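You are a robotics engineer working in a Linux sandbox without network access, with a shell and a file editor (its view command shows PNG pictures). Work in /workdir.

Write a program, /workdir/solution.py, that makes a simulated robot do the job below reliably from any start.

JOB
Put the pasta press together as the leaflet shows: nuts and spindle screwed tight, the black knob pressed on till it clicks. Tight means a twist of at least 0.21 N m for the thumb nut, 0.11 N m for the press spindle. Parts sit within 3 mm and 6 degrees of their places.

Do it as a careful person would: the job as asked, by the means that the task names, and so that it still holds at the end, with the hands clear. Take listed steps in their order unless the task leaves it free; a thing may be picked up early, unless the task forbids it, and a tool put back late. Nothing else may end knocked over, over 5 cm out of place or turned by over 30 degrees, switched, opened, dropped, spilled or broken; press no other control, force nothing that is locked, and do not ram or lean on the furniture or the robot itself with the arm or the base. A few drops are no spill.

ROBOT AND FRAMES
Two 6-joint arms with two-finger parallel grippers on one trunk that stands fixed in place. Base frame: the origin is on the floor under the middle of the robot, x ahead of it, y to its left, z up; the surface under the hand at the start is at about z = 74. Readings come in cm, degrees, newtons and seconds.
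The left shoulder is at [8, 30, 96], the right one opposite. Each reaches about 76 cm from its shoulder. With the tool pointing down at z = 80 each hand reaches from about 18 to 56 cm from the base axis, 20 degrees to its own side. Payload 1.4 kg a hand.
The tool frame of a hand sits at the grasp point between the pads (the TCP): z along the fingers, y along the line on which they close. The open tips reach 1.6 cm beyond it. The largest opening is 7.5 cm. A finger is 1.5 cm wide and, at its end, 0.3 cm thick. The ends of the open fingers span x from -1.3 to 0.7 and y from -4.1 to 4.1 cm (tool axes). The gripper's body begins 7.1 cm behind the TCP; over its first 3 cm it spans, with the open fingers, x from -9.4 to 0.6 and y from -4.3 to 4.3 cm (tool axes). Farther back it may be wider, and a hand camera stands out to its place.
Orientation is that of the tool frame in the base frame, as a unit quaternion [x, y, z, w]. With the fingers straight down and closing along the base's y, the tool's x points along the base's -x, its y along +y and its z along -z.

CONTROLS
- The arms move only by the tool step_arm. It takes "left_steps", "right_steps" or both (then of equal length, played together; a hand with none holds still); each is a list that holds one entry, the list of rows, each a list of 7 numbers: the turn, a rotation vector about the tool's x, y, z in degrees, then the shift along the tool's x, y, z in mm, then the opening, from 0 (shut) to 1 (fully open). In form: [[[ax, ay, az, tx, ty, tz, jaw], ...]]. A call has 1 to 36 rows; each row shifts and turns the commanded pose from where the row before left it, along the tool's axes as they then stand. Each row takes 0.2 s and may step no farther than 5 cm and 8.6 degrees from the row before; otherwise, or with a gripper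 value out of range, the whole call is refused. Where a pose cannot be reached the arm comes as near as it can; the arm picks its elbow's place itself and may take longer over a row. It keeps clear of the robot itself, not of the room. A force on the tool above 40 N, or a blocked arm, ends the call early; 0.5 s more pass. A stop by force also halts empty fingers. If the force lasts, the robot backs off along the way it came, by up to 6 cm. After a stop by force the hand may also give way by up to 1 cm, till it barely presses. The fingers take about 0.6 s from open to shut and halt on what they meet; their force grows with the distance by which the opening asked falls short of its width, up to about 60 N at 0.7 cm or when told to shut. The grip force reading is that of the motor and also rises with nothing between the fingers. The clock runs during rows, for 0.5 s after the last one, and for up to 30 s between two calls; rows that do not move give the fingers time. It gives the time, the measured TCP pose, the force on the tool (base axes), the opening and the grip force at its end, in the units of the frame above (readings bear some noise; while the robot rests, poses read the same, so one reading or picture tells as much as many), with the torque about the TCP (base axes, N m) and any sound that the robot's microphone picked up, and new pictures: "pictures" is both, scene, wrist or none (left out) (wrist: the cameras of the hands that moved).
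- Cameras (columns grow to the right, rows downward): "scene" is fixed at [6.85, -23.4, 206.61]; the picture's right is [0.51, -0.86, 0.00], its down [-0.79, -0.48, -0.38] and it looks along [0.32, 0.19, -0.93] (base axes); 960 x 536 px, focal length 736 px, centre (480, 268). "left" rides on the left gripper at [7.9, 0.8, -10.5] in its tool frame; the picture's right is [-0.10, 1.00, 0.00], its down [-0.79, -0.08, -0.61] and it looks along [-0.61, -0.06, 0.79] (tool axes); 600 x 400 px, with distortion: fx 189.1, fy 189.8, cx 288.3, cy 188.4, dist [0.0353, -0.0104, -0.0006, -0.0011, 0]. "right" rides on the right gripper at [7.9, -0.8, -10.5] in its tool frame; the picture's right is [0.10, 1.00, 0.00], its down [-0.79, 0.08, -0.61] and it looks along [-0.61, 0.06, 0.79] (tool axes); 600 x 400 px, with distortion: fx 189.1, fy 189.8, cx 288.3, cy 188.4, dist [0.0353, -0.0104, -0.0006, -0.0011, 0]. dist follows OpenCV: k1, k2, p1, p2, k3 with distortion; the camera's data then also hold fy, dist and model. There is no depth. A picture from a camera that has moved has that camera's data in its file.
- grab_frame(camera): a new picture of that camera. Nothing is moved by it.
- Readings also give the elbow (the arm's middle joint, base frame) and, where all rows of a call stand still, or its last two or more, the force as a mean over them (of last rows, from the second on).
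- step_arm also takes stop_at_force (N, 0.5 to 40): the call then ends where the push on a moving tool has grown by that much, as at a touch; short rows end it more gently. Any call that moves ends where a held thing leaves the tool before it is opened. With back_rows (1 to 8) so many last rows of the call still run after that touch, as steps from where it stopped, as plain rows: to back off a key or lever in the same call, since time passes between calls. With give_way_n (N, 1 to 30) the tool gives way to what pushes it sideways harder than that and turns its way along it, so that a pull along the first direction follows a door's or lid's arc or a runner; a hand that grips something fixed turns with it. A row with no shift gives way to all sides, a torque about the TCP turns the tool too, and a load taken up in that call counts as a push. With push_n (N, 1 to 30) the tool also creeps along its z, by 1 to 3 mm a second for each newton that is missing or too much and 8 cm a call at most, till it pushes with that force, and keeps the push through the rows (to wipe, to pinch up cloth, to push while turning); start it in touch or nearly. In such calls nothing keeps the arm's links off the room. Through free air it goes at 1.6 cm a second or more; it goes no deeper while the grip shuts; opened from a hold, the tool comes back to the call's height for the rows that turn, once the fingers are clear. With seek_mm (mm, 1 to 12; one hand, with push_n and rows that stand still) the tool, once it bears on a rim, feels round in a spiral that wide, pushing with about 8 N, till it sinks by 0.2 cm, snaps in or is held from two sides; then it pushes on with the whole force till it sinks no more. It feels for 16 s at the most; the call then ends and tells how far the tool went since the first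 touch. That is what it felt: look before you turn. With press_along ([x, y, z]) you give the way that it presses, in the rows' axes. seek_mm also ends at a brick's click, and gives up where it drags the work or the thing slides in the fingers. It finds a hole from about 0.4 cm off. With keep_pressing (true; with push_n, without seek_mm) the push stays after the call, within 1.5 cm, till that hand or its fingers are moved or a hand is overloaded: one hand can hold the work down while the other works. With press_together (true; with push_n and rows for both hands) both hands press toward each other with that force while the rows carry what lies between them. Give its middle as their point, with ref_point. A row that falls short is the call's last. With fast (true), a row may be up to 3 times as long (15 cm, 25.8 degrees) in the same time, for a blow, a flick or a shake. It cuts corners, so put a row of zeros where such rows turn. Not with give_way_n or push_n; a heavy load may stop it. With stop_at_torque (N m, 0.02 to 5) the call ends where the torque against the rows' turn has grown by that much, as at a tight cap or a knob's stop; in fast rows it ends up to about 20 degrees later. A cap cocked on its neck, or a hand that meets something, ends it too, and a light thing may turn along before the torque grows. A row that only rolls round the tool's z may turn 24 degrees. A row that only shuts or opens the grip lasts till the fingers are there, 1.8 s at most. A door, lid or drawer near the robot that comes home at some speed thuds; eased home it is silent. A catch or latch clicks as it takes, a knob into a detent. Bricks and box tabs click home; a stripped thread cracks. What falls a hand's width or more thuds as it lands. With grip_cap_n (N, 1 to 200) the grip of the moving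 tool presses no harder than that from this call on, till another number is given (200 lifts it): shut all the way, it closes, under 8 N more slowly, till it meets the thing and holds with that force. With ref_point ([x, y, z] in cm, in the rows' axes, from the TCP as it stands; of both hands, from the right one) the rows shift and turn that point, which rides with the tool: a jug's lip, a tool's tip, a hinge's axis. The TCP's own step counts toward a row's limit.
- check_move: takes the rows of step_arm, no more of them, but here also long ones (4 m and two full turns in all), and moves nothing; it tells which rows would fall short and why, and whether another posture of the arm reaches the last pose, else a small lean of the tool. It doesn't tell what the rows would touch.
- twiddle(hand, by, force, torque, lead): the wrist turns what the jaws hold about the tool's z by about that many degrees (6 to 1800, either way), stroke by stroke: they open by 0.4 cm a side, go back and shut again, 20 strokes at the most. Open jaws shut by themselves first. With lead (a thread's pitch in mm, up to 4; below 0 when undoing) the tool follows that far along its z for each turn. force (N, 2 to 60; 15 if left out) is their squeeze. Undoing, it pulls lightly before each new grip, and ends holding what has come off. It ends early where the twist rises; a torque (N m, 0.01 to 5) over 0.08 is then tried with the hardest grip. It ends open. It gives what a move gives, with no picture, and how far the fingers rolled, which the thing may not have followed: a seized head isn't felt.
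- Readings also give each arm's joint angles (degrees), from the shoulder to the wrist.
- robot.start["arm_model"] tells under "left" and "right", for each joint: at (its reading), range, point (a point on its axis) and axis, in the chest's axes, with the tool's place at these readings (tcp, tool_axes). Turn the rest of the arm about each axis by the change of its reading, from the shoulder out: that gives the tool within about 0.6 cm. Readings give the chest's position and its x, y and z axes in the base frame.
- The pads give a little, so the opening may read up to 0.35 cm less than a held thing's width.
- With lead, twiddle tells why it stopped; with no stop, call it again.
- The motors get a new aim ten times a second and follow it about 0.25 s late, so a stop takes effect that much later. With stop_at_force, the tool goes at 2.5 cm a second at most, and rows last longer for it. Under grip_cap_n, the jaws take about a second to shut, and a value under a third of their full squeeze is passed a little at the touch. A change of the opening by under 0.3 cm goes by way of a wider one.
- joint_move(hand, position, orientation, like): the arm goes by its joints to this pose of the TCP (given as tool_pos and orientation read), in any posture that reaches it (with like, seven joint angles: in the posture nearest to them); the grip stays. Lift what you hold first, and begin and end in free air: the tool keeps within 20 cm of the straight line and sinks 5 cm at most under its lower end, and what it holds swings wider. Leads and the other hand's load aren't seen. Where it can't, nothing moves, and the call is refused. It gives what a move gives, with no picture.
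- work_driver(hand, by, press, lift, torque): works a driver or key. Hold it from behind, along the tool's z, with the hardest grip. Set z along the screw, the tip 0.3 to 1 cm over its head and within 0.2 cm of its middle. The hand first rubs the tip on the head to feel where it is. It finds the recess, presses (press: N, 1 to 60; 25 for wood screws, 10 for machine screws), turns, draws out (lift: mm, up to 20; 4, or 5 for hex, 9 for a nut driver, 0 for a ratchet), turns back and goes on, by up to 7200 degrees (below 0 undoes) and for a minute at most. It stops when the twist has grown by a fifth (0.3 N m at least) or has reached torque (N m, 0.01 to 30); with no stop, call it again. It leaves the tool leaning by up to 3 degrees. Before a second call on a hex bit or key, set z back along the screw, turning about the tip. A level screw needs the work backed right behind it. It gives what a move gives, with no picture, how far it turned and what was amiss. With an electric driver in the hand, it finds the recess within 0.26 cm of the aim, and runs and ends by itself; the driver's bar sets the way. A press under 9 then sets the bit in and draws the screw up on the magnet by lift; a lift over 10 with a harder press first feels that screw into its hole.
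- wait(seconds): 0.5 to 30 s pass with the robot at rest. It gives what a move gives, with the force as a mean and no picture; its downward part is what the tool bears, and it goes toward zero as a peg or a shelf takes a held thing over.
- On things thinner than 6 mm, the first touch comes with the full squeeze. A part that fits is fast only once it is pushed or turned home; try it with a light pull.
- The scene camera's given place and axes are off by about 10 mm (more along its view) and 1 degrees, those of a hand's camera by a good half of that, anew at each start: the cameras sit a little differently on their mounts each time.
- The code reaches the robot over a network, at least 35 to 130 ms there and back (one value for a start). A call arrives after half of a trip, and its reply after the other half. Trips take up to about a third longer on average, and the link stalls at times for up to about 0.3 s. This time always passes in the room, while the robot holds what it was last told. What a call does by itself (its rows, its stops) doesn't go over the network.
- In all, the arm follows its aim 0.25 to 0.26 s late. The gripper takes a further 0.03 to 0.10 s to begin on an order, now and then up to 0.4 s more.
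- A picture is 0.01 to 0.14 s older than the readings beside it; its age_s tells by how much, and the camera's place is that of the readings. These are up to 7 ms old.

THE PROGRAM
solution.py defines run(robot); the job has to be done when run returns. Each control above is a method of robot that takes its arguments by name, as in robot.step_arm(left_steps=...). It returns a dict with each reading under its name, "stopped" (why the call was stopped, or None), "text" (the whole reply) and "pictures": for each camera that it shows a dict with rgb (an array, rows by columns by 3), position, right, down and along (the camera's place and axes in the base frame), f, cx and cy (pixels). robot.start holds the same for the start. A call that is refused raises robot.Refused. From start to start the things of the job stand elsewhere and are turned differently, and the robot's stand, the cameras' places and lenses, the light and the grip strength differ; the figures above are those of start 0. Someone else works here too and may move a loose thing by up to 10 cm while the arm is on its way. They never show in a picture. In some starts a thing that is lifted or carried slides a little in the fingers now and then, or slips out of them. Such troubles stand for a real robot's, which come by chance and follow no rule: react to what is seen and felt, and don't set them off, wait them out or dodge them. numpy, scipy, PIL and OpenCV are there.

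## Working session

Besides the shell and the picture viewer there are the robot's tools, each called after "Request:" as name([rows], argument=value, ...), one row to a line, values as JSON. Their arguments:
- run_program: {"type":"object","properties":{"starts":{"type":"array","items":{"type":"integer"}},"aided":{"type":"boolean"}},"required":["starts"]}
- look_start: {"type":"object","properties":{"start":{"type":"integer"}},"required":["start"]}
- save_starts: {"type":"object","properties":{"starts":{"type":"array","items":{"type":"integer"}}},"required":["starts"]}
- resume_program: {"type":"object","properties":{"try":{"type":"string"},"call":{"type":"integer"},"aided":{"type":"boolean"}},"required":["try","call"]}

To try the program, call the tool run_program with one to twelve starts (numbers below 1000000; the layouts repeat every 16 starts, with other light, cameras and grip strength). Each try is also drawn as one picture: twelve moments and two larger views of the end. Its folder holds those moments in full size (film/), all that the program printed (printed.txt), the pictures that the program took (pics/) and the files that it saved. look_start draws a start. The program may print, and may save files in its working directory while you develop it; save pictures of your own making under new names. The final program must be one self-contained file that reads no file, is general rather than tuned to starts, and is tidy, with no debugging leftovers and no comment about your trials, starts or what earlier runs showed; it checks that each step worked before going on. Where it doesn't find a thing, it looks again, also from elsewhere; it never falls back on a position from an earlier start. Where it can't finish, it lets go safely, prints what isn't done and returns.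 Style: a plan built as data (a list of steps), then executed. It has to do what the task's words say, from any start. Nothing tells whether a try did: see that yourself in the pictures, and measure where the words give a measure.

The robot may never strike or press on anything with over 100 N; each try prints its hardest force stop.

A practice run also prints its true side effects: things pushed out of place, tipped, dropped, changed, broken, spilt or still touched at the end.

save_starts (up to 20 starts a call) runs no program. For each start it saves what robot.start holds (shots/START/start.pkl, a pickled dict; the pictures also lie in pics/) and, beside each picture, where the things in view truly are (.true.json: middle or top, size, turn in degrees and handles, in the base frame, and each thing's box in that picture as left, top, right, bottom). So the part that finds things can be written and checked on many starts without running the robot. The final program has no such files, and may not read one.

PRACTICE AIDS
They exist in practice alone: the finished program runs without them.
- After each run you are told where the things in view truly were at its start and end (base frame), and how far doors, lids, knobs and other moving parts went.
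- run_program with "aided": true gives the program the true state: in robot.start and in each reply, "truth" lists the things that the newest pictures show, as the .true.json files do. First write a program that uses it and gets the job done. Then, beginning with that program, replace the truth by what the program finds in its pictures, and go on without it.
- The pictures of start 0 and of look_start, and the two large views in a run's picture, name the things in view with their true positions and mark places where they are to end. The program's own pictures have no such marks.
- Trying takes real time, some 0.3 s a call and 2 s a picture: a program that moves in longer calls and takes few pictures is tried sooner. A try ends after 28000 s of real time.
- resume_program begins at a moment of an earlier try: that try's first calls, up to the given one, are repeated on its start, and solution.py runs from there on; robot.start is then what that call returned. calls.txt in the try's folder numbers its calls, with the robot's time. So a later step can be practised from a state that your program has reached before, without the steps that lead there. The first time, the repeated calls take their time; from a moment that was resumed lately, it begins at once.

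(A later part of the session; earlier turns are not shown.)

```bash
cd /workdir; cat src/i_eyes.py src/k_run.py src/f_find.py
```

```text
from h_hands import *  # build:drop

# Places for the left hand, mirrored for the right one: position, heading and lean.
LOOKOUTS = [((32, 23, 96), -12, 0), ((44, 17, 95.5), -15, 18), ((44, 28, 95), 5, 15)]
FURTHER_LOOKOUTS = [((55, 26, 96), -30, 25), ((50, 38, 95), 10, 15), ((35, 36, 95), 10, 0), ((34, 15, 96), -35, 3)]
REST = ((36, 30, 96), 0, 15)


def station(hand, position, heading, lean):
    x, y, z = position
    return tool_pose((x, -SIDE[hand] * y - 3, z), -SIDE[hand] * heading, lean)


def rests(thing, azimuths=range(0, 360, 12)):
    """The poses in which a part may be met on the table. One that has been in a hand may have fallen over."""
    upright = frame(p=STAND_FLOOR * UP * (thing.kind == "spindle"))
    tilts = FALLEN_TILTS.get(thing.kind, []) if thing.handled else []
    return (turned(upright, TURN_PERIOD.get(thing.kind, 0), 8)
            + [resting(thing.kind, towards, tilt) for tilt in tilts for towards in ([0] if tilt == 180 else azimuths)])


class Eyes:
    """Finds the things with the hands' cameras and keeps track of them."""

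    def __init__(self, hands):
        self.hands, self.world = hands, hands.world

    def survey(self, shift):
        """Find the base, the leaflet and the parts, from high above them all."""
        world, hands = self.world, self.hands
        views = list(hands.views.values())
        for lookout in LOOKOUTS:
            for hand in SIDE:
                hands.follow(hand, [inverse(hand, shifted(station(hand, *lookout), shift))])
                hands.jaw[hand] = max(hands.jaw[hand] - 3.5, NEARLY_SHUT)
            views += hands.snap(*SIDE)
        found = find_base(world, views[:2] + views[4:6]) or find_base(world, views)
        hands.take(hands.reply)
        if not found:
            raise Trouble("the base of the press is not in sight")
        self.refit(views)
        found = scan(world, views[2:], "leaflet's foot", turned(np.eye(4), 60, 3), 2.0)
        if not found or found[0][0] < 0.22:
            raise Trouble("the leaflet is not in sight")
        world.things["leaflet"].known = True
        world.things["leaflet"].put(found[0][1], 0, 0)
        self.find_missing(views)

    def refit(self, views):
        for view in views:
            self.world.recall(view)
            self.world.fit(view)
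        self.hands.take(self.hands.reply)

    def missing(self):
        return [thing for thing in self.world.loose() if not thing.known]

    def find_missing(self, views):
        things = self.world.things
        for thing in self.missing():
            if find_thing(self.world, views, thing, rests(thing)) and thing.kind == "spindle" and not thing.handled:
                things["stand"].known = True
                things["stand"].put(frame(p=thing.pose[:3, 3] * [1, 1, 0]), (0, 0, 10), (0.2, 0.2, 0))
            note("  find", thing.kind, thing.known, thing.pose[:3, 3], thing.pose[:3, 2], getattr(thing, "debug", ""))  # dev
        left, right = things["left nut"], things["right nut"]
        if right.known and not left.mounted and (not left.known or left.pose[1, 3] < right.pose[1, 3]):
            things.update({"left nut": right, "right nut": left})
        self.refit(views)

    def search(self):
        """Go over the table for the parts whose places are not known, from more and more sides."""
        views, fallen = [], [thing for thing in self.missing() if thing.handled]
        for lookouts in (LOOKOUTS, FURTHER_LOOKOUTS):
            if not self.missing():
                break
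            for hand in SIDE:
                self.park(hand)
                self.hands.jaw[hand] = NEARLY_SHUT
            for lookout in lookouts:
                for hand in SIDE:
                    with suppress(Trouble):
                        self.hands.travel(hand, shifted(self.world.trunk.pose @ station(hand, *lookout), self.world.random.uniform(-1, 1, 3)))
                views += self.look(*SIDE)
            self.find_missing(views)
        for thing in fallen:
            if thing.known and thing.kind in FALLEN_TILTS:
                self.examine(thing)

    def examine(self, thing):
        """Tell from close by how a fallen part lies: from above along which line, from its side which end is which."""
        world, middle = self.world, apply(thing.pose, MIDDLE[thing.kind])
        poses = [shifted(rest, middle * [1, 1, 0]) for rest in rests(thing, azimuth(thing.pose[:3, 2]) + np.arange(0, 360, 20))]
        merits = np.zeros(len(poses))
        for slants in [(25, 40, 55)] + [(62, 70)] * (180 in FALLEN_TILTS[thing.kind]):
            hand = self.inspect(middle, slants, across=thing.pose[:3, 2] * [1, 1, 0] * merits.any())
            thing.known = False
            views = self.look(hand)
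            thing.known = True
            for k, pose in enumerate(poses):
                thing.put_on_table(pose)
                merits[k] += merit(world, views, thing)
            note("  merits", merits)  # dev
            thing.put_on_table(poses[merits.argmax()])
            thing.known = world.fit(views[0], need=thing, least=0.5)
            if not thing.known:
                break
        note("  examined", thing.known, thing.pose[:3, 3], thing.pose[:3, 2], views[0].support[thing])  # dev
        dev_look(self, views)  # dev

    def look(self, *hands, tries=1):
        """Take new pictures and learn from them."""
        for thing in self.world.known():
            if thing.parent is not None:
                thing.loosen_in_hand(1.2, 0.06)
            elif thing.kind in WEIGHT:
                thing.loosen_on_table(0.5, 0.02 if thing.mounted else 0.04)
        views = self.hands.snap(*hands)
        for view in views:
            self.world.fit(view, tries=tries)
            if any(find_slid(self.world, view, thing) for thing in self.world.held(view.arm.hand)):
                tries = 5
        dev_look(self, views)  # dev
        return views

    def check_around(self, hand, thing):
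        """See that a part and its neighbours still are where they were."""
        view, = self.look(hand)
        for other in self.world.loose():
            if other.known and np.linalg.norm(other.pose[:3, 3] - thing.pose[:3, 3]) < 25:
                share = agreement(other, view.support)
                other.known = share > 0.45 if other is thing else share > 0.25 or not view.in_sight(other)
                if not other.known:
                    raise Trouble(f"the {other.kind} is not seen where it was")

    def observe(self, hand, middle, kind, work):
        """Place a hand to watch, from the side, what the other one does at a point in the given poses."""
        corners = box(*zip(SKIN[kind].min(0) - 1, SKIN[kind].max(0) + 1), ROOM).corners
        targets = np.vstack([middle + corners, [(0, 0, 6), (-5, -8, 1), (-5, 8, 1)]])
        eyes = [(middle + turn("z", a) @ [-r, 0, up], abs(np.sin(np.radians(a - heading_of(work[0])))) - r / 15)
                for a in SIDE[hand] * np.arange(0, 91, 15) for r, up in ((17, 7), (21, 8), (25, 9), (29, 9), (34, 9))]
        self.hands.jaw[hand] = NEARLY_SHUT
        space = Space(self.world, self.world.arms[hand], 0, other_poses=work + [self.world.arms[OTHER[hand]].tool.pose])
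        self.hands.travel(hand, viewpoint(self.world, space, self.hands.views[hand].picture, targets, eyes))

    def inspect(self, point, slants=(22, 28, 35), across=(0, 0, 0)):
        """Place the nearer hand to look down on a point, at a right angle to a line if one is given. Returns that hand."""
        arm = min(self.world.arms.values(), key=lambda arm: np.linalg.norm(arm.root() - point))
        sides = [(turn("z", arm.bearing(point) + aside) @ turn("y", -slant) @ UP, slant / 20 + abs(aside) / 100)
                 for aside in range(-100, 101, 20) for slant in slants]
        eyes = [(point + distance * side, -cost - 3 * abs(side @ across)) for side, cost in sides for distance in (13, 16)]
        self.park(OTHER[arm.hand])
        self.hands.jaw[arm.hand] = NEARLY_SHUT
        picture = self.hands.views[arm.hand].picture
        self.hands.travel(arm.hand, viewpoint(self.world, Space(self.world, arm, 0), picture, point + square(1, 1), eyes))
        return arm.hand

    def park(self, hand):
        rest = self.world.trunk.pose @ station(hand, *REST)
        if np.linalg.norm(rest[:3, 3] - self.world.arms[hand].tool.pose[:3, 3]) > 2:
            self.hands.travel(hand, rest)
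from j_tasks import *  # build:drop

# Heights are those of a part's foot above the table: where it meets its place, where it is let go, and where it rests.
Place = namedtuple("Place", "y entry stop seat")
Thread = namedtuple("Thread", "hand y hold seat pitch twist")
Step = namedtuple("Step", "words task part spec", defaults=[None, None])

LEFT_POST = Thread("left", POST_Y, hold=1.4, seat=15.97, pitch=0.125, twist=0.21)
RIGHT_POST = Thread("right", -POST_Y, hold=1.4, seat=15.97, pitch=0.125, twist=0.21)
BUSH = Thread("right", 0, hold=6.6, seat=11.38, pitch=0.2, twist=0.11)

# The yoke rocks on the barrel, so neither nut is tightened before both are down.
PLAN = [
    Step("find the base and the parts", Survey),
    Step("lay the die in the base", LayIn, "die", Place(0, entry=6.25, stop=5.35, seat=4.97)),
    Step("stand the barrel over the die", SetDown, "barrel", Place(0, entry=6.95, stop=5.65, seat=5.7)),
    Step("put the piston in the barrel", DropIn, "piston", Place(0, entry=14.15, stop=10.8, seat=7.0)),
    Step("slide the yoke over the posts", SetDown, "yoke", Place(0, entry=POST_TOP, stop=14.15, seat=14.2)),
    Step("set the left nut on its post", SetDown, "left nut", Place(POST_Y, entry=POST_TOP, stop=16.6, seat=16.73)),
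    Step("run the left nut down", RunDown, "left nut", LEFT_POST),
    Step("set the right nut on its post", SetDown, "right nut", Place(-POST_Y, entry=POST_TOP, stop=16.6, seat=16.73)),
    Step("tighten the right nut", Tighten, "right nut", RIGHT_POST),
    Step("tighten the left nut", Tighten, "left nut", LEFT_POST),
    Step("try the right nut again", Tighten, "right nut", RIGHT_POST),
    Step("set the spindle in the yoke", SetDown, "spindle", Place(0, entry=16.35, stop=12.5, seat=12.58)),
    Step("tighten the spindle", Tighten, "spindle", BUSH),
    Step("put the wheel on the spindle", KeyOn, "wheel", Place(0, entry=22.4, stop=18.9, seat=19.0)),
    Step("press the knob on", PressOn, "knob", Place(0, entry=22.4, stop=21.3, seat=21.4)),
    Step("take the hands away", StandClear),
]
THINGS = ["base", "leaflet", "yoke", "wheel", "die", "piston", "barrel", "spindle", "stand", "knob", "left nut", "right nut"]
ATTEMPTS = 10


def accomplish(task, words):
    for _ in range(ATTEMPTS):
        try:
            task.do()
            return True
        except Trouble as trouble:
            print(f"Trouble in the step '{words}': {trouble}.")
            note("TROUBLE", trouble)  # dev
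    return False


def run(robot):
    eyes = Eyes(Hands(robot, World(THINGS)))
    for index, step in enumerate(PLAN):
        task = step.task(eyes, step)
        if not accomplish(task, step.words):
            for retreat in (task.abandon, StandClear(eyes, step).do):
                with suppress(Trouble):
                    retreat()
            print("Not done: " + "; ".join(later.words for later in PLAN[index:]) + ".")
            return
    print("The pasta press is put together.")
from e_world import *  # build:drop

TILE, LEAST_SCORE = 8.0, 0.33


def free_pixels(world, view):
    """Which pixels show neither the hand nor a thing that is known already."""
    picture, tool = view.picture, view.camera @ inv(view.arm.camera.local)
    bodies = [(thing.solids, thing.pose) for thing in world.known()] + [(PALM, tool)]
    bodies += [(FINGERS[side], tool @ frame(p=(0, side * view.reading[2] / 2, 0))) for side in (-1, 1)]
    grid = np.stack(np.meshgrid(*(np.arange(1.5, n, 4) for n in picture.size)), -1)
    rays = picture.rays(grid.reshape(-1, 2)) @ view.camera[:3, :3].T
    free = (cast(bodies, view.camera[:3, 3], rays)[2] < 0).reshape(grid.shape[:2])
    return np.pad(cv2.resize(free.astype(np.float32), picture.size.tolist())[2:-2, 2:-2], 2)


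def square(half, step):
    line = np.arange(-half, half + step / 2, step)
    return np.stack(np.meshgrid(line, line, 0.0), -1).reshape(-1, 3)


def evidence(view, free, kind, pose, shifts, width):
    """For a pose under each shift: how well the picture shows the outline, and what share of it is in sight."""
    picture, paint = view.picture, PAINT[kind]
    outline = Outline(picture, view.camera, [(SHAPES[kind], pose)], [0])
    if paint in SCORED:
        outline.keep(outline.inner == paint)
    if len(outline.body) < 12 or not picture.shows(outline.pixel, 7).all():
        return np.zeros((2, len(shifts)))
    outline.keep(slice(None, None, 1 + len(outline.body) // 90))
    pixels = picture.project(np.float32(outline.seen) + np.float32(shifts @ view.camera[:3, :3])[:, None])
    out = np.float32(width * outline.normal)
    if paint in SCORED:
        score = sample(picture.score[paint], pixels - out) - sample(picture.score[paint], pixels + out)
    else:
        jump, ripple = (np.abs(sample(picture.rgb, pixels + d) - sample(picture.rgb, pixels - d)) @ np.ones(3, np.float32)
                        for d in (out, out[:, ::-1] * np.float32([1, -1])))
        within = pixels + np.float32(0.3 * (outline.pixel.mean(0) - outline.pixel))
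        greyer = sample(picture.grey, within) * sample(free, within) * sample(picture.score[ROOM], pixels + out)
        score = np.maximum(jump - ripple, 0) / (jump + 25.0) + 0.4 * greyer
    wood = np.maximum(0.3 + 0.7 * sample(picture.score[ROOM], pixels + 2 * out), outline.outer != ROOM)
    sight = sample(free, pixels - out)
    return np.array([(np.maximum(score, 0) * wood * sight).mean(1), sight.mean(1)])


def apart(found):
    """The best of each cluster among (score, pose), best first."""
    best = []
    for score, pose in sorted(found, key=lambda entry: -entry[0])[:200]:
        if all(np.linalg.norm(pose[:3, 3] - other[:3, 3]) > 2.0 for _, other in best):
            best.append((score, pose))
    return best


def sweep(world, view, free, kind, rests, width):
    """Slide a thing's outline over the table, in each of its resting poses, as one view sees it."""
    picture, to_camera = view.picture, inv(view.camera)
    hint = picture.score[PAINT[kind]] if PAINT[kind] in SCORED else cv2.dilate(1 - picture.score[ROOM], np.ones((11, 11)))
    hint = cv2.blur(hint * free, (7, 7))
    tiles = apply(world.trunk.pose, [(x, y, 0) for x in np.arange(20, 78, TILE) for y in np.arange(-52, 53, TILE)])
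    for tile in tiles * [1, 1, 0]:
        grid = square(0.55 * TILE, 1.3 * width * max(apply(to_camera, tile)[2], 15.0) / picture.focal[0])
        for rest in rests:
            marks = apply(to_camera, tile + grid + apply(rest, MARK[kind]))
            pixels = picture.project(marks)
            likely = grid[(marks[:, 2] > 5) & (np.linalg.norm(marks, axis=1) < 55) & picture.shows(pixels, 6)
                          & (sample(hint, pixels[None])[0] > 0.25)]
            if len(likely):
                middle = likely.mean(0)
                score, sight = evidence(view, free, kind, shifted(rest, tile + middle), likely - middle, width)
                score /= np.maximum(sight, 0.75)
                yield score.max(), shifted(rest, tile + likely[score.argmax()])


def scan(world, views, kind, rests, width=1.6):
    """Likely poses of a thing on the table, scored by all the views together, best first."""
    masks = [free_pixels(world, view) for view in views]
    found, shifts = [], square(0.45, 0.15)
    for view, free in zip(views, masks):
        for _, pose in apart(sweep(world, view, free, kind, rests, width))[:3]:
            score, sight = sum(evidence(*pair, kind, pose, shifts, width) for pair in zip(views, masks))
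            score /= sight + 0.5
            found.append((score.max(), shifted(pose, shifts[score.argmax()])))
    return apart(found)


def turned(rest, period, step):
    return [frame(turn("z", yaw)) @ rest for yaw in np.arange(-period / 2, period / 2, step)] or [rest]


def find_base(world, views):
    """Tie each arm to the press's base. Returns whether both have seen it."""
    base = world.things["base"]
    for hand in ("right", "left"):
        arm, found, base.known = world.arms[hand], [], False
        for view in views:
            if view.arm is arm and not arm.tied:
                world.recall(view)
                found += [(score, view, inv(view.camera) @ pose)
                          for score, pose in scan(world, [view], "base", turned(np.eye(4), 180, 10), 4.0)[:1]]
        base.known = True
        for _, view, seen in sorted(found, key=lambda entry: -entry[0]):
            world.recall(view)
            if not world.arms[OTHER[hand]].tied:
                world.trunk.put(inv(view.camera @ seen) @ world.trunk.pose, (0.2, 0.2, 10), (8, 8, 0.5))
            arm.tied = world.fit(view, world.guess(view, base, seen), tries=3, need=base)
            if arm.tied:
                break
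    return all(arm.tied for arm in world.arms.values())


def find_thing(world, views, thing, rests):
    """Look for a thing on the table, and take the first place that the views bear out."""
    thing.known = False
    found = scan(world, views, thing.kind, rests)
    for score, pose in found[:3]:
        thing.known = score > LEAST_SCORE
        thing.put_on_table(pose)
        for view in sorted(views, key=lambda v: np.linalg.norm(v.camera[:3, 3] - pose[:3, 3])) if thing.known else ():
            world.recall(view)
            if world.fit(view, need=thing):
                thing.debug = (round(float(score), 2), [round(float(s), 2) for s, p in found if p is not pose][:2], view.support[thing])  # dev
                return True
        thing.known = False
    return False


def merit(world, views, thing):
    """How well the views would bear out a thing about where it is put; the world is left as it was."""
    return agreement(thing, *(world.settle(view, np.zeros(len(world.cov)), ())[2] for view in views))


def find_among(world, views, thing, poses):
    """Take the pose, among some, that the views bear out best, if they bear out any."""
    thing.known, merits = True, []
    for pose in poses:
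        thing.put(pose, 2.5, 0.2)
        merits.append(merit(world, views, thing))
    note("  among", np.round(merits, 2))  # dev
    thing.put(poses[np.argmax(merits)], 2.5, 0.2)
    for view in views:
        world.fit(view)
    thing.known = agreement(thing, *(view.support for view in views)) > 0.5


def find_slid(world, view, thing):
    """Whether a hand's own view fits its load much better elsewhere between the pads. If so, that is taken."""
    share, cov = agreement(thing, view.support), world.cov.copy()
    if share > 0.8 or not view.in_sight(thing):
        return False
    thing.loosen_in_hand(6.0, 0.4)
    if world.fit(view, tries=3, need=thing, least=max(share + 0.18, 0.5)):
        note("  SLID", round(float(share), 2), round(float(agreement(thing, view.support)), 2))  # dev
        return True
    world.cov = cov
    return False
```

```bash
cd /workdir; cat src/e_world.py src/x_dev.py src/x_run.py; cat tmp/post.py; cat tmp/lg.sh
```

```text
from d_picture import *  # build:drop


def variances(degrees, cm):
    return np.r_[np.radians(np.broadcast_to(degrees, 3)), np.broadcast_to(cm, 3)] ** 2


class Link:
    """A frame whose pose on its parent is known only as well as the world's covariance says."""

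    def __init__(self, world, parent=None, variance=np.zeros(6)):
        self.world, self.parent, self.local = world, parent, np.eye(4)
        self.slot = slice(len(world.cov), len(world.cov) + len(variance))
        world.cov = np.pad(world.cov, (0, len(variance)))
        world.cov[self.slot, self.slot] = np.diag(variance)
        world.links.append(self)

    @property
    def pose(self):
        return self.local if self.parent is None else self.parent.pose @ self.local

    def own_jacobian(self):
        return adjoint(self.pose)

    def jacobian(self):
        J = np.zeros((6, len(self.world.cov))) if self.parent is None else self.parent.jacobian()
        J[:, self.slot] = self.own_jacobian()
        return J

    def nudge(self, change, undo=False):
        self.local = self.local @ (inv(twist(change)) if undo else twist(change))

    def loosen(self, degrees, cm, keep=1.0, about=np.eye(4)):
        cov = self.world.cov
        cov[self.slot] *= keep
        cov[:, self.slot] *= keep
        cov[self.slot, self.slot] += adjoint(about) * variances(degrees, cm) @ adjoint(about).T

    def put(self, pose, degrees, cm, parent=None):
        self.parent, self.local = parent, pose if parent is None else inv(parent.pose) @ pose
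        self.loosen(degrees, cm, keep=0.0)


class Thing(Link):
    """A part of the press, its base or the spindle's stand."""

    def __init__(self, world, name):
        super().__init__(world)
        self.kind = name.split()[-1]
        self.solids = SHAPES[self.kind]
        self.known = self.handled = self.mounted = False

    def loosen_on_table(self, degrees, cm):
        """Where a thing rests, it slides sideways and turns about the upright."""
        self.loosen((0, 0, degrees), (cm, cm, 0), about=frame(self.pose[:3, :3].T, MARK[self.kind] * UP))

    def put_on_table(self, pose):
        self.put(pose, 0, 0)
        self.loosen_on_table(5, 0.4)

    def loosen_in_hand(self, degrees, cm):
        """Between the pads a part slides along them and swivels about their line, and does little else."""
        self.loosen(degrees * np.array([0.3, 1, 0.3]), cm * np.array([1, 0.3, 1]), about=inv(self.local) @ frame(p=PINCH))


class Arm(Link):
    """An arm with the errors of its readings: joint offsets, and a tilt and shift of the shoulder."""

    def __init__(self, world, hand):
        super().__init__(world, world.trunk, np.r_[np.radians([2.2] * 6 + [0.8] * 2), [1.2] * 3] ** 2)
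        self.hand, self.errors, self.tied = hand, np.zeros(11), False
        self.tool = Link(world, self, variances(0.3, 0.15))
        self.camera = Link(world, self.tool, variances(0.5, 0.35))
        self.read, self.joints, self.opening = np.eye(4), None, 0.0

    def shoulder(self):
        root = frame(p=arm_root(self.hand))
        return root @ twist(np.insert(self.errors[6:], 2, 0.0)) @ inv(root)

    def nudge(self, change, undo=False):
        self.errors = self.errors + (-change if undo else change)
        true, self.points, self.axes = forward(self.hand, self.joints + np.degrees(self.errors[:6]))
        self.local = self.shoulder() @ true @ inv(forward(self.hand, self.joints)[0]) @ self.read

    def own_jacobian(self):
        joints = np.c_[self.axes, np.cross(self.points, self.axes)].T
        root = np.delete(adjoint(frame(p=arm_root(self.hand))), 2, axis=1)
        return adjoint(self.parent.pose @ self.shoulder()) @ np.c_[joints, root]

    def follow(self, read, joints, opening):
        """Take over a new reading. What was learnt of the joints' play fades as they move."""
        travel = np.inf if self.joints is None else np.abs(joints - self.joints).sum()
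        self.read, self.joints, self.opening = read, joints, opening
        self.nudge(0.0)
        keep = np.exp(-travel / 60.0) * (0.85 if travel > 0.25 else 0.995)
        self.tool.local = twist(untwist(self.tool.local) * np.exp(-travel / 60.0))
        self.tool.loosen(0.3 * np.sqrt(1 - keep ** 2), 0.15 * np.sqrt(1 - keep ** 2), keep)

    def joints_for(self, pose):
        """The joint readings at which the tool truly has this pose, or None if it is too far."""
        q = inverse(self.hand, inv(self.parent.pose @ self.shoulder()) @ pose @ inv(self.tool.local))
        return None if q is None else q - np.degrees(self.errors[:6])

    def joints_now(self):
        q = self.joints_for(self.tool.pose)
        return q if q is not None and np.abs(q - self.joints).max() < 5 else self.joints

    def pose_at(self, joints):
        return self.parent.pose @ self.shoulder() @ forward(self.hand, joints + np.degrees(self.errors[:6]))[0] @ self.tool.local

    def root(self):
        return apply(self.parent.pose, arm_root(self.hand))

    def bearing(self, point):
        return azimuth(point - self.root())

    def off_the_trunk(self, pose):
        return apply(inv(self.parent.pose) @ pose, [WRIST_IN_TOOL, self.camera.local[:3, 3]])[:, 0].min() > 21.0

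    def limbs(self, pose):
        """Points along the middle of the forearm and of the wrist's housings, with the tool at this pose."""
        joints = self.joints_for(pose)
        _, points, axes = forward(self.hand, self.joints if joints is None else joints)
        elbow, wrist, centre = points[2:5]
        nose = -6.5 * SIDE[self.hand] * axes[4]
        return apply(self.parent.pose, [*np.linspace(elbow, wrist, 7)[2:], centre, centre + nose, (centre + wrist) / 2 + nose])

    def fingers(self):
        return [(FINGERS[side], self.tool.pose @ frame(p=(0, side * self.opening / 2, 0))) for side in (-1, 1)]


class View:
    """A hand's picture, the reading that goes with it, and what fitting it to the world gave."""

    def __init__(self, arm, data):
        self.arm, self.picture = arm, Picture(data)
        self.reading = (arm.read, arm.joints, arm.opening)
        self.camera, self.support = arm.camera.pose, {}

    def in_sight(self, thing):
        return self.support.get(thing, (0, 0))[1] >= 30


def agreement(thing, *supports):
    """The share of a thing's outline that some views bear out; little of it in sight counts against it."""
    good, seen = np.sum([support.get(thing, (0, 0)) for support in supports], axis=0)
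    return good / max(seen, 18)


class World:
    """Where everything is, in the frame of the press's base, kept by a Kalman filter on outlines."""

    def __init__(self, names):
        self.cov, self.links = np.zeros((0, 0)), []
        self.trunk = Link(self)
        self.trunk.local = frame(p=-TABLE_Z * UP)
        self.arms = {hand: Arm(self, hand) for hand in SIDE}
        self.things = {name: Thing(self, name) for name in names}
        self.random = np.random.default_rng(0)

    def known(self):
        return [thing for thing in self.things.values() if thing.known]

    def loose(self):
        return [thing for thing in self.things.values() if thing.kind in WEIGHT and not thing.mounted and thing.parent is None]

    def held(self, hand):
        return [thing for thing in self.known() if thing.parent is self.arms[hand].tool]

    def nudge(self, change, undo=False):
        for link in self.links:
            link.nudge(change[link.slot], undo)

    def scene(self, arm):
        """The bodies before a hand's camera, and the links of those whose outlines are fitted."""
        other = self.arms[OTHER[arm.hand]]
        bodies = [(thing.solids, thing.pose) for thing in self.known()] + arm.fingers() + other.fingers()
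        bodies += [(PALM, arm.tool.pose), (PALM + BOOM, other.tool.pose)]
        return bodies, self.known() + [arm.tool] * 2 + [other.tool] * 2 * len(self.held(other.hand))

    def settle(self, view, change, ignored):
        """Pull the outlines onto the picture from a first guess; the world is left as it was."""
        camera, picture, size = view.arm.camera, view.picture, len(self.cov)
        widest = 8.0
        while True:
            self.nudge(change)
            bodies, links = self.scene(view.arm)
            outline = Outline(picture, camera.pose, bodies, range(len(links)))
            relative = [adjoint(inv(camera.pose)) @ (link.jacobian() - camera.jacobian()) for link in links]
            self.nudge(change, undo=True)
            groups = [(links[i], relative[i], outline.body == i) for i in np.unique(outline.body)]
            lever = outline.leverage(picture)
            A = np.zeros((len(lever), size))
            for _, J, own in groups:
                A[own] = lever[own] @ J
            coarse = np.maximum(1.0, 15.0 / np.linalg.norm(outline.seen, axis=1))
            spread = np.minimum(np.sqrt((A @ self.cov * A).sum(1) + 0.6 * coarse ** 2), widest * coarse)
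            offset, quality = outline.match(picture, spread)
            trust = (quality > 0.1) * np.minimum(quality / 0.5, 1) * np.where(outline.clear, 1.0, 0.4)
            bias = np.c_[0.15 * outline.normal, np.full(len(lever), 0.25)] * coarse[:, None]
            wanted, error = offset + A @ change, offset
            for scale in (1.0, 0.6, 0.45):
                H, g = np.zeros((size, size)), np.zeros(size)
                weight = trust / (1 + (error / (scale * spread)) ** 2) / (0.3 * spread ** 2 + 0.1)
                for link, J, own in groups:
                    if link not in ignored and np.mean(trust[own] > 0) > 0.3:
                        L, B, w = np.c_[lever[own], wanted[own]], bias[own], weight[own]
                        M = L.T * w @ L - L.T * w @ B @ np.linalg.solve(B.T * w @ B + np.eye(3), B.T * w @ L)
                        H += J.T @ M[:6, :6] @ J
                        g += J.T @ M[:6, 6]
                cov = np.linalg.solve(np.eye(size) + self.cov @ H, self.cov)
                change = cov @ g
                error = wanted - A @ change
            if widest <= 0.8:
                break
            widest = (spread / coarse).max()
            widest = max(0.8, widest * (0.85 if np.abs((error - offset) / coarse).max() > 0.5 * widest else 0.5))
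        agrees = (quality > 0.1) & (np.abs(error) < coarse)
        support = {link: (0, 0) for link in links}
        for link, _, own in groups:
            support[link] = (support[link][0] + agrees[own].sum(), support[link][1] + own.sum())
        return change, (cov + cov.T) / 2, support

    def fit(self, view, guess=None, tries=1, need=None, least=0.55):
        """Learn from a view, unless it fails to show the needed thing. What it does not bear out has no say."""
        guess = np.zeros(len(self.cov)) if guess is None else guess
        starts = [guess] + [self.random.multivariate_normal(guess, 0.3 * self.cov, check_valid="ignore") for _ in range(tries - 1)]
        results = [self.settle(view, start, ()) for start in starts]
        change, cov, support = max(results, key=lambda result: sum(good for good, _ in result[2].values()))
        doubted = [link for link, (good, seen) in support.items() if 0 < good < 0.4 * seen]
        if doubted:
            change, cov, support = self.settle(view, change, doubted)
        view.support = support
        if need is not None and agreement(need, support) < least:
            return False
        self.nudge(change)
        self.cov, view.camera = cov, view.arm.camera.pose
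        return True

    def guess(self, view, thing, seen):
        """The likeliest change that puts a thing about where it was seen, in the camera's frame."""
        camera = view.arm.camera
        J = adjoint(inv(thing.pose)) @ (thing.jacobian() - camera.jacobian())
        miss = untwist(inv(thing.pose) @ camera.pose @ seen)
        return self.cov @ J.T @ np.linalg.solve(J @ self.cov @ J.T + np.diag(variances(4.0, 0.4)), miss)

    def recall(self, view):
        """Set an arm to the reading at which a view was taken."""
        view.arm.follow(*view.reading)
        view.camera = view.arm.camera.pose
import pickle, time
np.set_printoptions(precision=2, suppress=True, linewidth=220)
CALLS = open('calls.pkl', 'wb')
KEEP = False
LOG = open('log.txt', 'w')
def note(*a):
    print(*[round(float(x), 2) if isinstance(x, float) else x for x in a], file=LOG, flush=True)
def overlay(w, v, name, k=2, extra=()):
    b, l = w.scene(v.arm); pic = v.picture
    o = Outline(pic, v.arm.camera.pose, b, range(len(l))); off, q = o.match(pic, np.full(len(o.body), 1.0))
    im = cv2.resize(np.clip(pic.rgb, 0, 255).astype(np.uint8)[..., ::-1], None, fx=k, fy=k, interpolation=cv2.INTER_CUBIC).copy()
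    for i, p in enumerate(o.pixel):
        c = (0, 255, 0) if (q[i] > 0.1 and abs(off[i]) < 1) else (255, 255, 0) if q[i] > 0.1 else (255, 0, 255)
        cv2.circle(im, tuple(int(x) for x in ((p + .5) * k - .5) * 16), 8, c, -1, cv2.LINE_AA, 4)
    cv2.imwrite(name + '.jpg', im[::-1, ::-1], [cv2.IMWRITE_JPEG_QUALITY, 92])
TRUE = {'die': 'pasta die', 'barrel': 'press barrel', 'piston': 'press piston', 'yoke': 'press yoke', 'wheel': 'hand wheel', 'nut': 'thumb nut', 'spindle': 'press spindle', 'knob': 'spindle knob'}
class Spy:
    def __init__(self, robot, n=0):
        self.r, self.n, self.start, self.Refused = robot, n, robot.start, robot.Refused
    def __getattr__(self, name):
        def call(**kw):
            self.n += 1
            r = getattr(self.r, name)(**kw)
            pickle.dump((self.n, kw, {k: v for k, v in r.items() if k != 'pictures'}), CALLS); CALLS.flush()
            extra = [l for l in r['text'].split('\n') if not l.startswith(('time_s', 'left_', 'right_', 'chest', 'left joints', 'right joints', 'stops so far'))]
            opts = {k: v for k, v in kw.items() if not k.endswith('_steps') and k not in ('pictures', 'press_along')}
            if (extra and 'pictures' not in kw) or r['stopped'] or 'heard' in r['text']:
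                h = 'left' if 'left_steps' in kw else 'right'
                note(f'  #{self.n}', opts, '|'.join(extra)[:400], 'F', r[h + '_contact_force'], 'M', r[h + '_ft_torque'], 'op', r[h + '_opening'])
            return r
        return call
def dev_look(job, views):
    n = job.hands.robot.n; th = job.world.things.get(getattr(job, 'part', None))
    for v in views: overlay(job.world, v, f'o{n:04d}{v.arm.hand[0]}')
    if KEEP: dev_pack(None);pickle.dump((job.world,{v.arm.hand:job.hands.reply['pictures'][v.arm.hand] for v in views},job.hands.reply.get('truth')),open(f'v{n:04d}.pkl','wb'))
    if th is None: return
    P = th.pose
    T = [(np.r_[np.subtract(t['centre'][:2], (50, -5 * round(job.world.trunk.pose[1, 3] / 5 + 50 * job.world.trunk.pose[1, 0] / 5))), t['foot_top_z'][0] - 74], t['tilt'], t['yaw']) for t in job.hands.reply.get('truth', []) if t['name'] == TRUE[th.kind]]
    t = min(T, key=lambda t: np.linalg.norm(t[0] - P[:3, 3])) if T else ()
    note(f'  #{n} look', th.kind, P[:3, 3], np.degrees(P[:2, 2]).round(1), round(azimuth(P[:3, 0])) if th.kind in TURN_PERIOD else '', *['%d/%d' % v.support.get(th, (0, 0)) for v in views], 'base', *['%d/%d' % v.support[job.world.things['base']] for v in views], 'true', *t)
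def save(job, name):
    r, v = job.hands.robot, job.hands.views
    job.hands.robot = None; job.hands.views = None
    pickle.dump((r.n, dev_pack(job)), open(name + '.pkl', 'wb')); job.hands.robot = r; job.hands.views = v
    note('SAVED', name, 'call', r.n, 't', job.hands.reply['time_s'])
def dev_pack(job):
    import sys, types
    m = sys.modules.setdefault(Eyes.__module__, types.ModuleType(Eyes.__module__))
    for k, c in list(globals().items()):
        if isinstance(c, type): setattr(m, k, c)
    return job
def load(robot, path, lost=0):
    dev_pack(None)
    n, job = pickle.load(open('/workdir/runs/' + path + '.pkl', 'rb'))
    job.hands.robot = Spy(robot, n); job.hands.take(robot.start); job.hands.views = {}
    if lost: dev_lost(job, lost); job.hands.robot.n = 1000
    job.hands.snap(*SIDE)
    return job
def dev_key(task, by):
    tw = task.twist_felt()
    note('  play', by, tw, heading_of(task.arm.tool.pose), [(t['name'], t['yaw']) for t in task.hands.reply.get('truth', []) if t['name'] in ('hand wheel', 'press spindle')])
def dev_run(eyes, first=0, last=99, topple={}):
    for index, step in list(enumerate(PLAN))[first:last]:
        if index in topple:
            with suppress(Trouble): dev_topple(eyes, index, topple[index], int(eyes.hands.reply['time_s']))
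        task = step.task(eyes, step); note('==', index, step.words)
        eyes.part = step.part
        ok = accomplish(task, step.words)
        save(eyes, f's{index + 1}' if ok else 'failed')
        if not ok:
            for retreat in (task.abandon, StandClear(eyes, step).do):
                with suppress(Trouble):
                    retreat()
            print('FAILED', step.words); return
    print('done')
def dev_lost(eyes, index, sync=True):
    t = eyes.world.things[PLAN[index].part]; t.put(t.pose, 0, 0); t.known, t.handled = False, True
    for h, arm in eyes.world.arms.items() if sync else (): eyes.hands.command[h] = arm.read; eyes.hands.jaw[h] = arm.opening
    return eyes
def dev_topple(eyes, index, tilt=70, seed=0):
    task = PLAN[index].task(eyes, PLAN[index]); eyes.part = task.part; note('== topple', task.part); eyes.search(); task.pick()
    space = Space(eyes.world, task.arm, task.gape(), [task.thing], []); rng = np.random.default_rng(seed)
    spot = space.free_spot() if task.thing.kind in ('spindle', 'barrel') else task.origin[:3, 3] * [1, 1, 0]
    for up in range(0, 24):
        if up == 12: spot = space.free_spot()
        up %= 12
        for az in rng.uniform(-180, 180, 12):
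            cost, place = space.easiest(task.pinches(shifted(resting(task.thing.kind, az, tilt), spot + up * UP), task.way.lean), 2)
            if cost < 4: break
        if cost < 4: break
    note('  topple at', up, az, spot)
    if place is None: task.abandon(); return eyes
    eyes.hands.travel(task.hand, shifted(place, 3 * UP)); task.glide(place); eyes.hands.gripped[task.hand] = 0
    eyes.hands.set_jaw(task.hand, task.gape()); dev_lost(eyes, index, False); task.glide(shifted(place, 8 * UP))
    return eyes
def run(robot):
    dev_run(Eyes(Hands(Spy(robot), World(THINGS))))
import sys
exec(open('/workdir/tmp/off.py').read())
def pic(run,n,h):
    f=f'/workdir/runs/{run}/pics/{n:03d}_{h}.png'; d=json.load(open(f[:-3]+'json')); d['rgb']=cv2.imread(f)[...,::-1]; return d
def setup(run,dev):
    C=calls(dev); ns=[k for k,(kw,r) in C.items() if 'pictures' in kw and 'left_steps' in kw and 'right_steps' in kw]
    loc={}
    for h in SIDE:
        w=J(dev+'/s1').world; v=view_at(w,dev,ns[0],h,C); loc[h]=inv(w.arms[h].read)@v.picture.given
    return loc
if __name__=='__main__':
    run,dev='033_start75','034_start75'; loc=setup(run,dev)
    w=J(dev+'/s10').world
    for n,work in [(489,'right'),(491,'right'),(499,'right'),(599,'right'),(623,'right'),(629,'left'),(631,'left'),(645,'left'),(655,'left'),(657,'left'),(670,'left'),(672,'left'),(681,'left'),(687,'right'),(689,'right'),(699,'right'),(701,'right'),(788,'right'),(791,'right')]:
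        D={h:pic(run,n,h) for h in SIDE}
        for h,arm in w.arms.items():
            read=Picture(D[h]).given@inv(loc[h]); arm.follow(read,inverse(h,read),4.5 if h==work else 0.2)
        vs=[View(w.arms[h],D[h]) for h in SIDE]
        for v in vs: w.fit(v,tries=2)
        nut=w.things[work+' nut']; T=w.arms[work].tool.pose
        print(n,work,'pinch-nut',apply(T,PINCH)-nut.pose[:3,3],'heading',round(heading_of(T)),'lean',round(np.degrees(np.arccos(-T[2,2]))),[v.support[nut] for v in vs],[v.support[w.things['base']] for v in vs])
#!/bin/bash
d=/workdir/runs/$1; [ -d $d ] || d=$(ls -d /workdir/runs/$1* | head -1)
grep -v "^  lean\|settle\|stop_at_torque': 0.[0-9]*}  F" $d/log.txt | sed 's/ base [0-9/ ]*/ /;s/the torque grew.*measured one//;s/(array//;s/np.int64\|np.float64//g;s/  */ /g' | uniq | cut -c1-200
```

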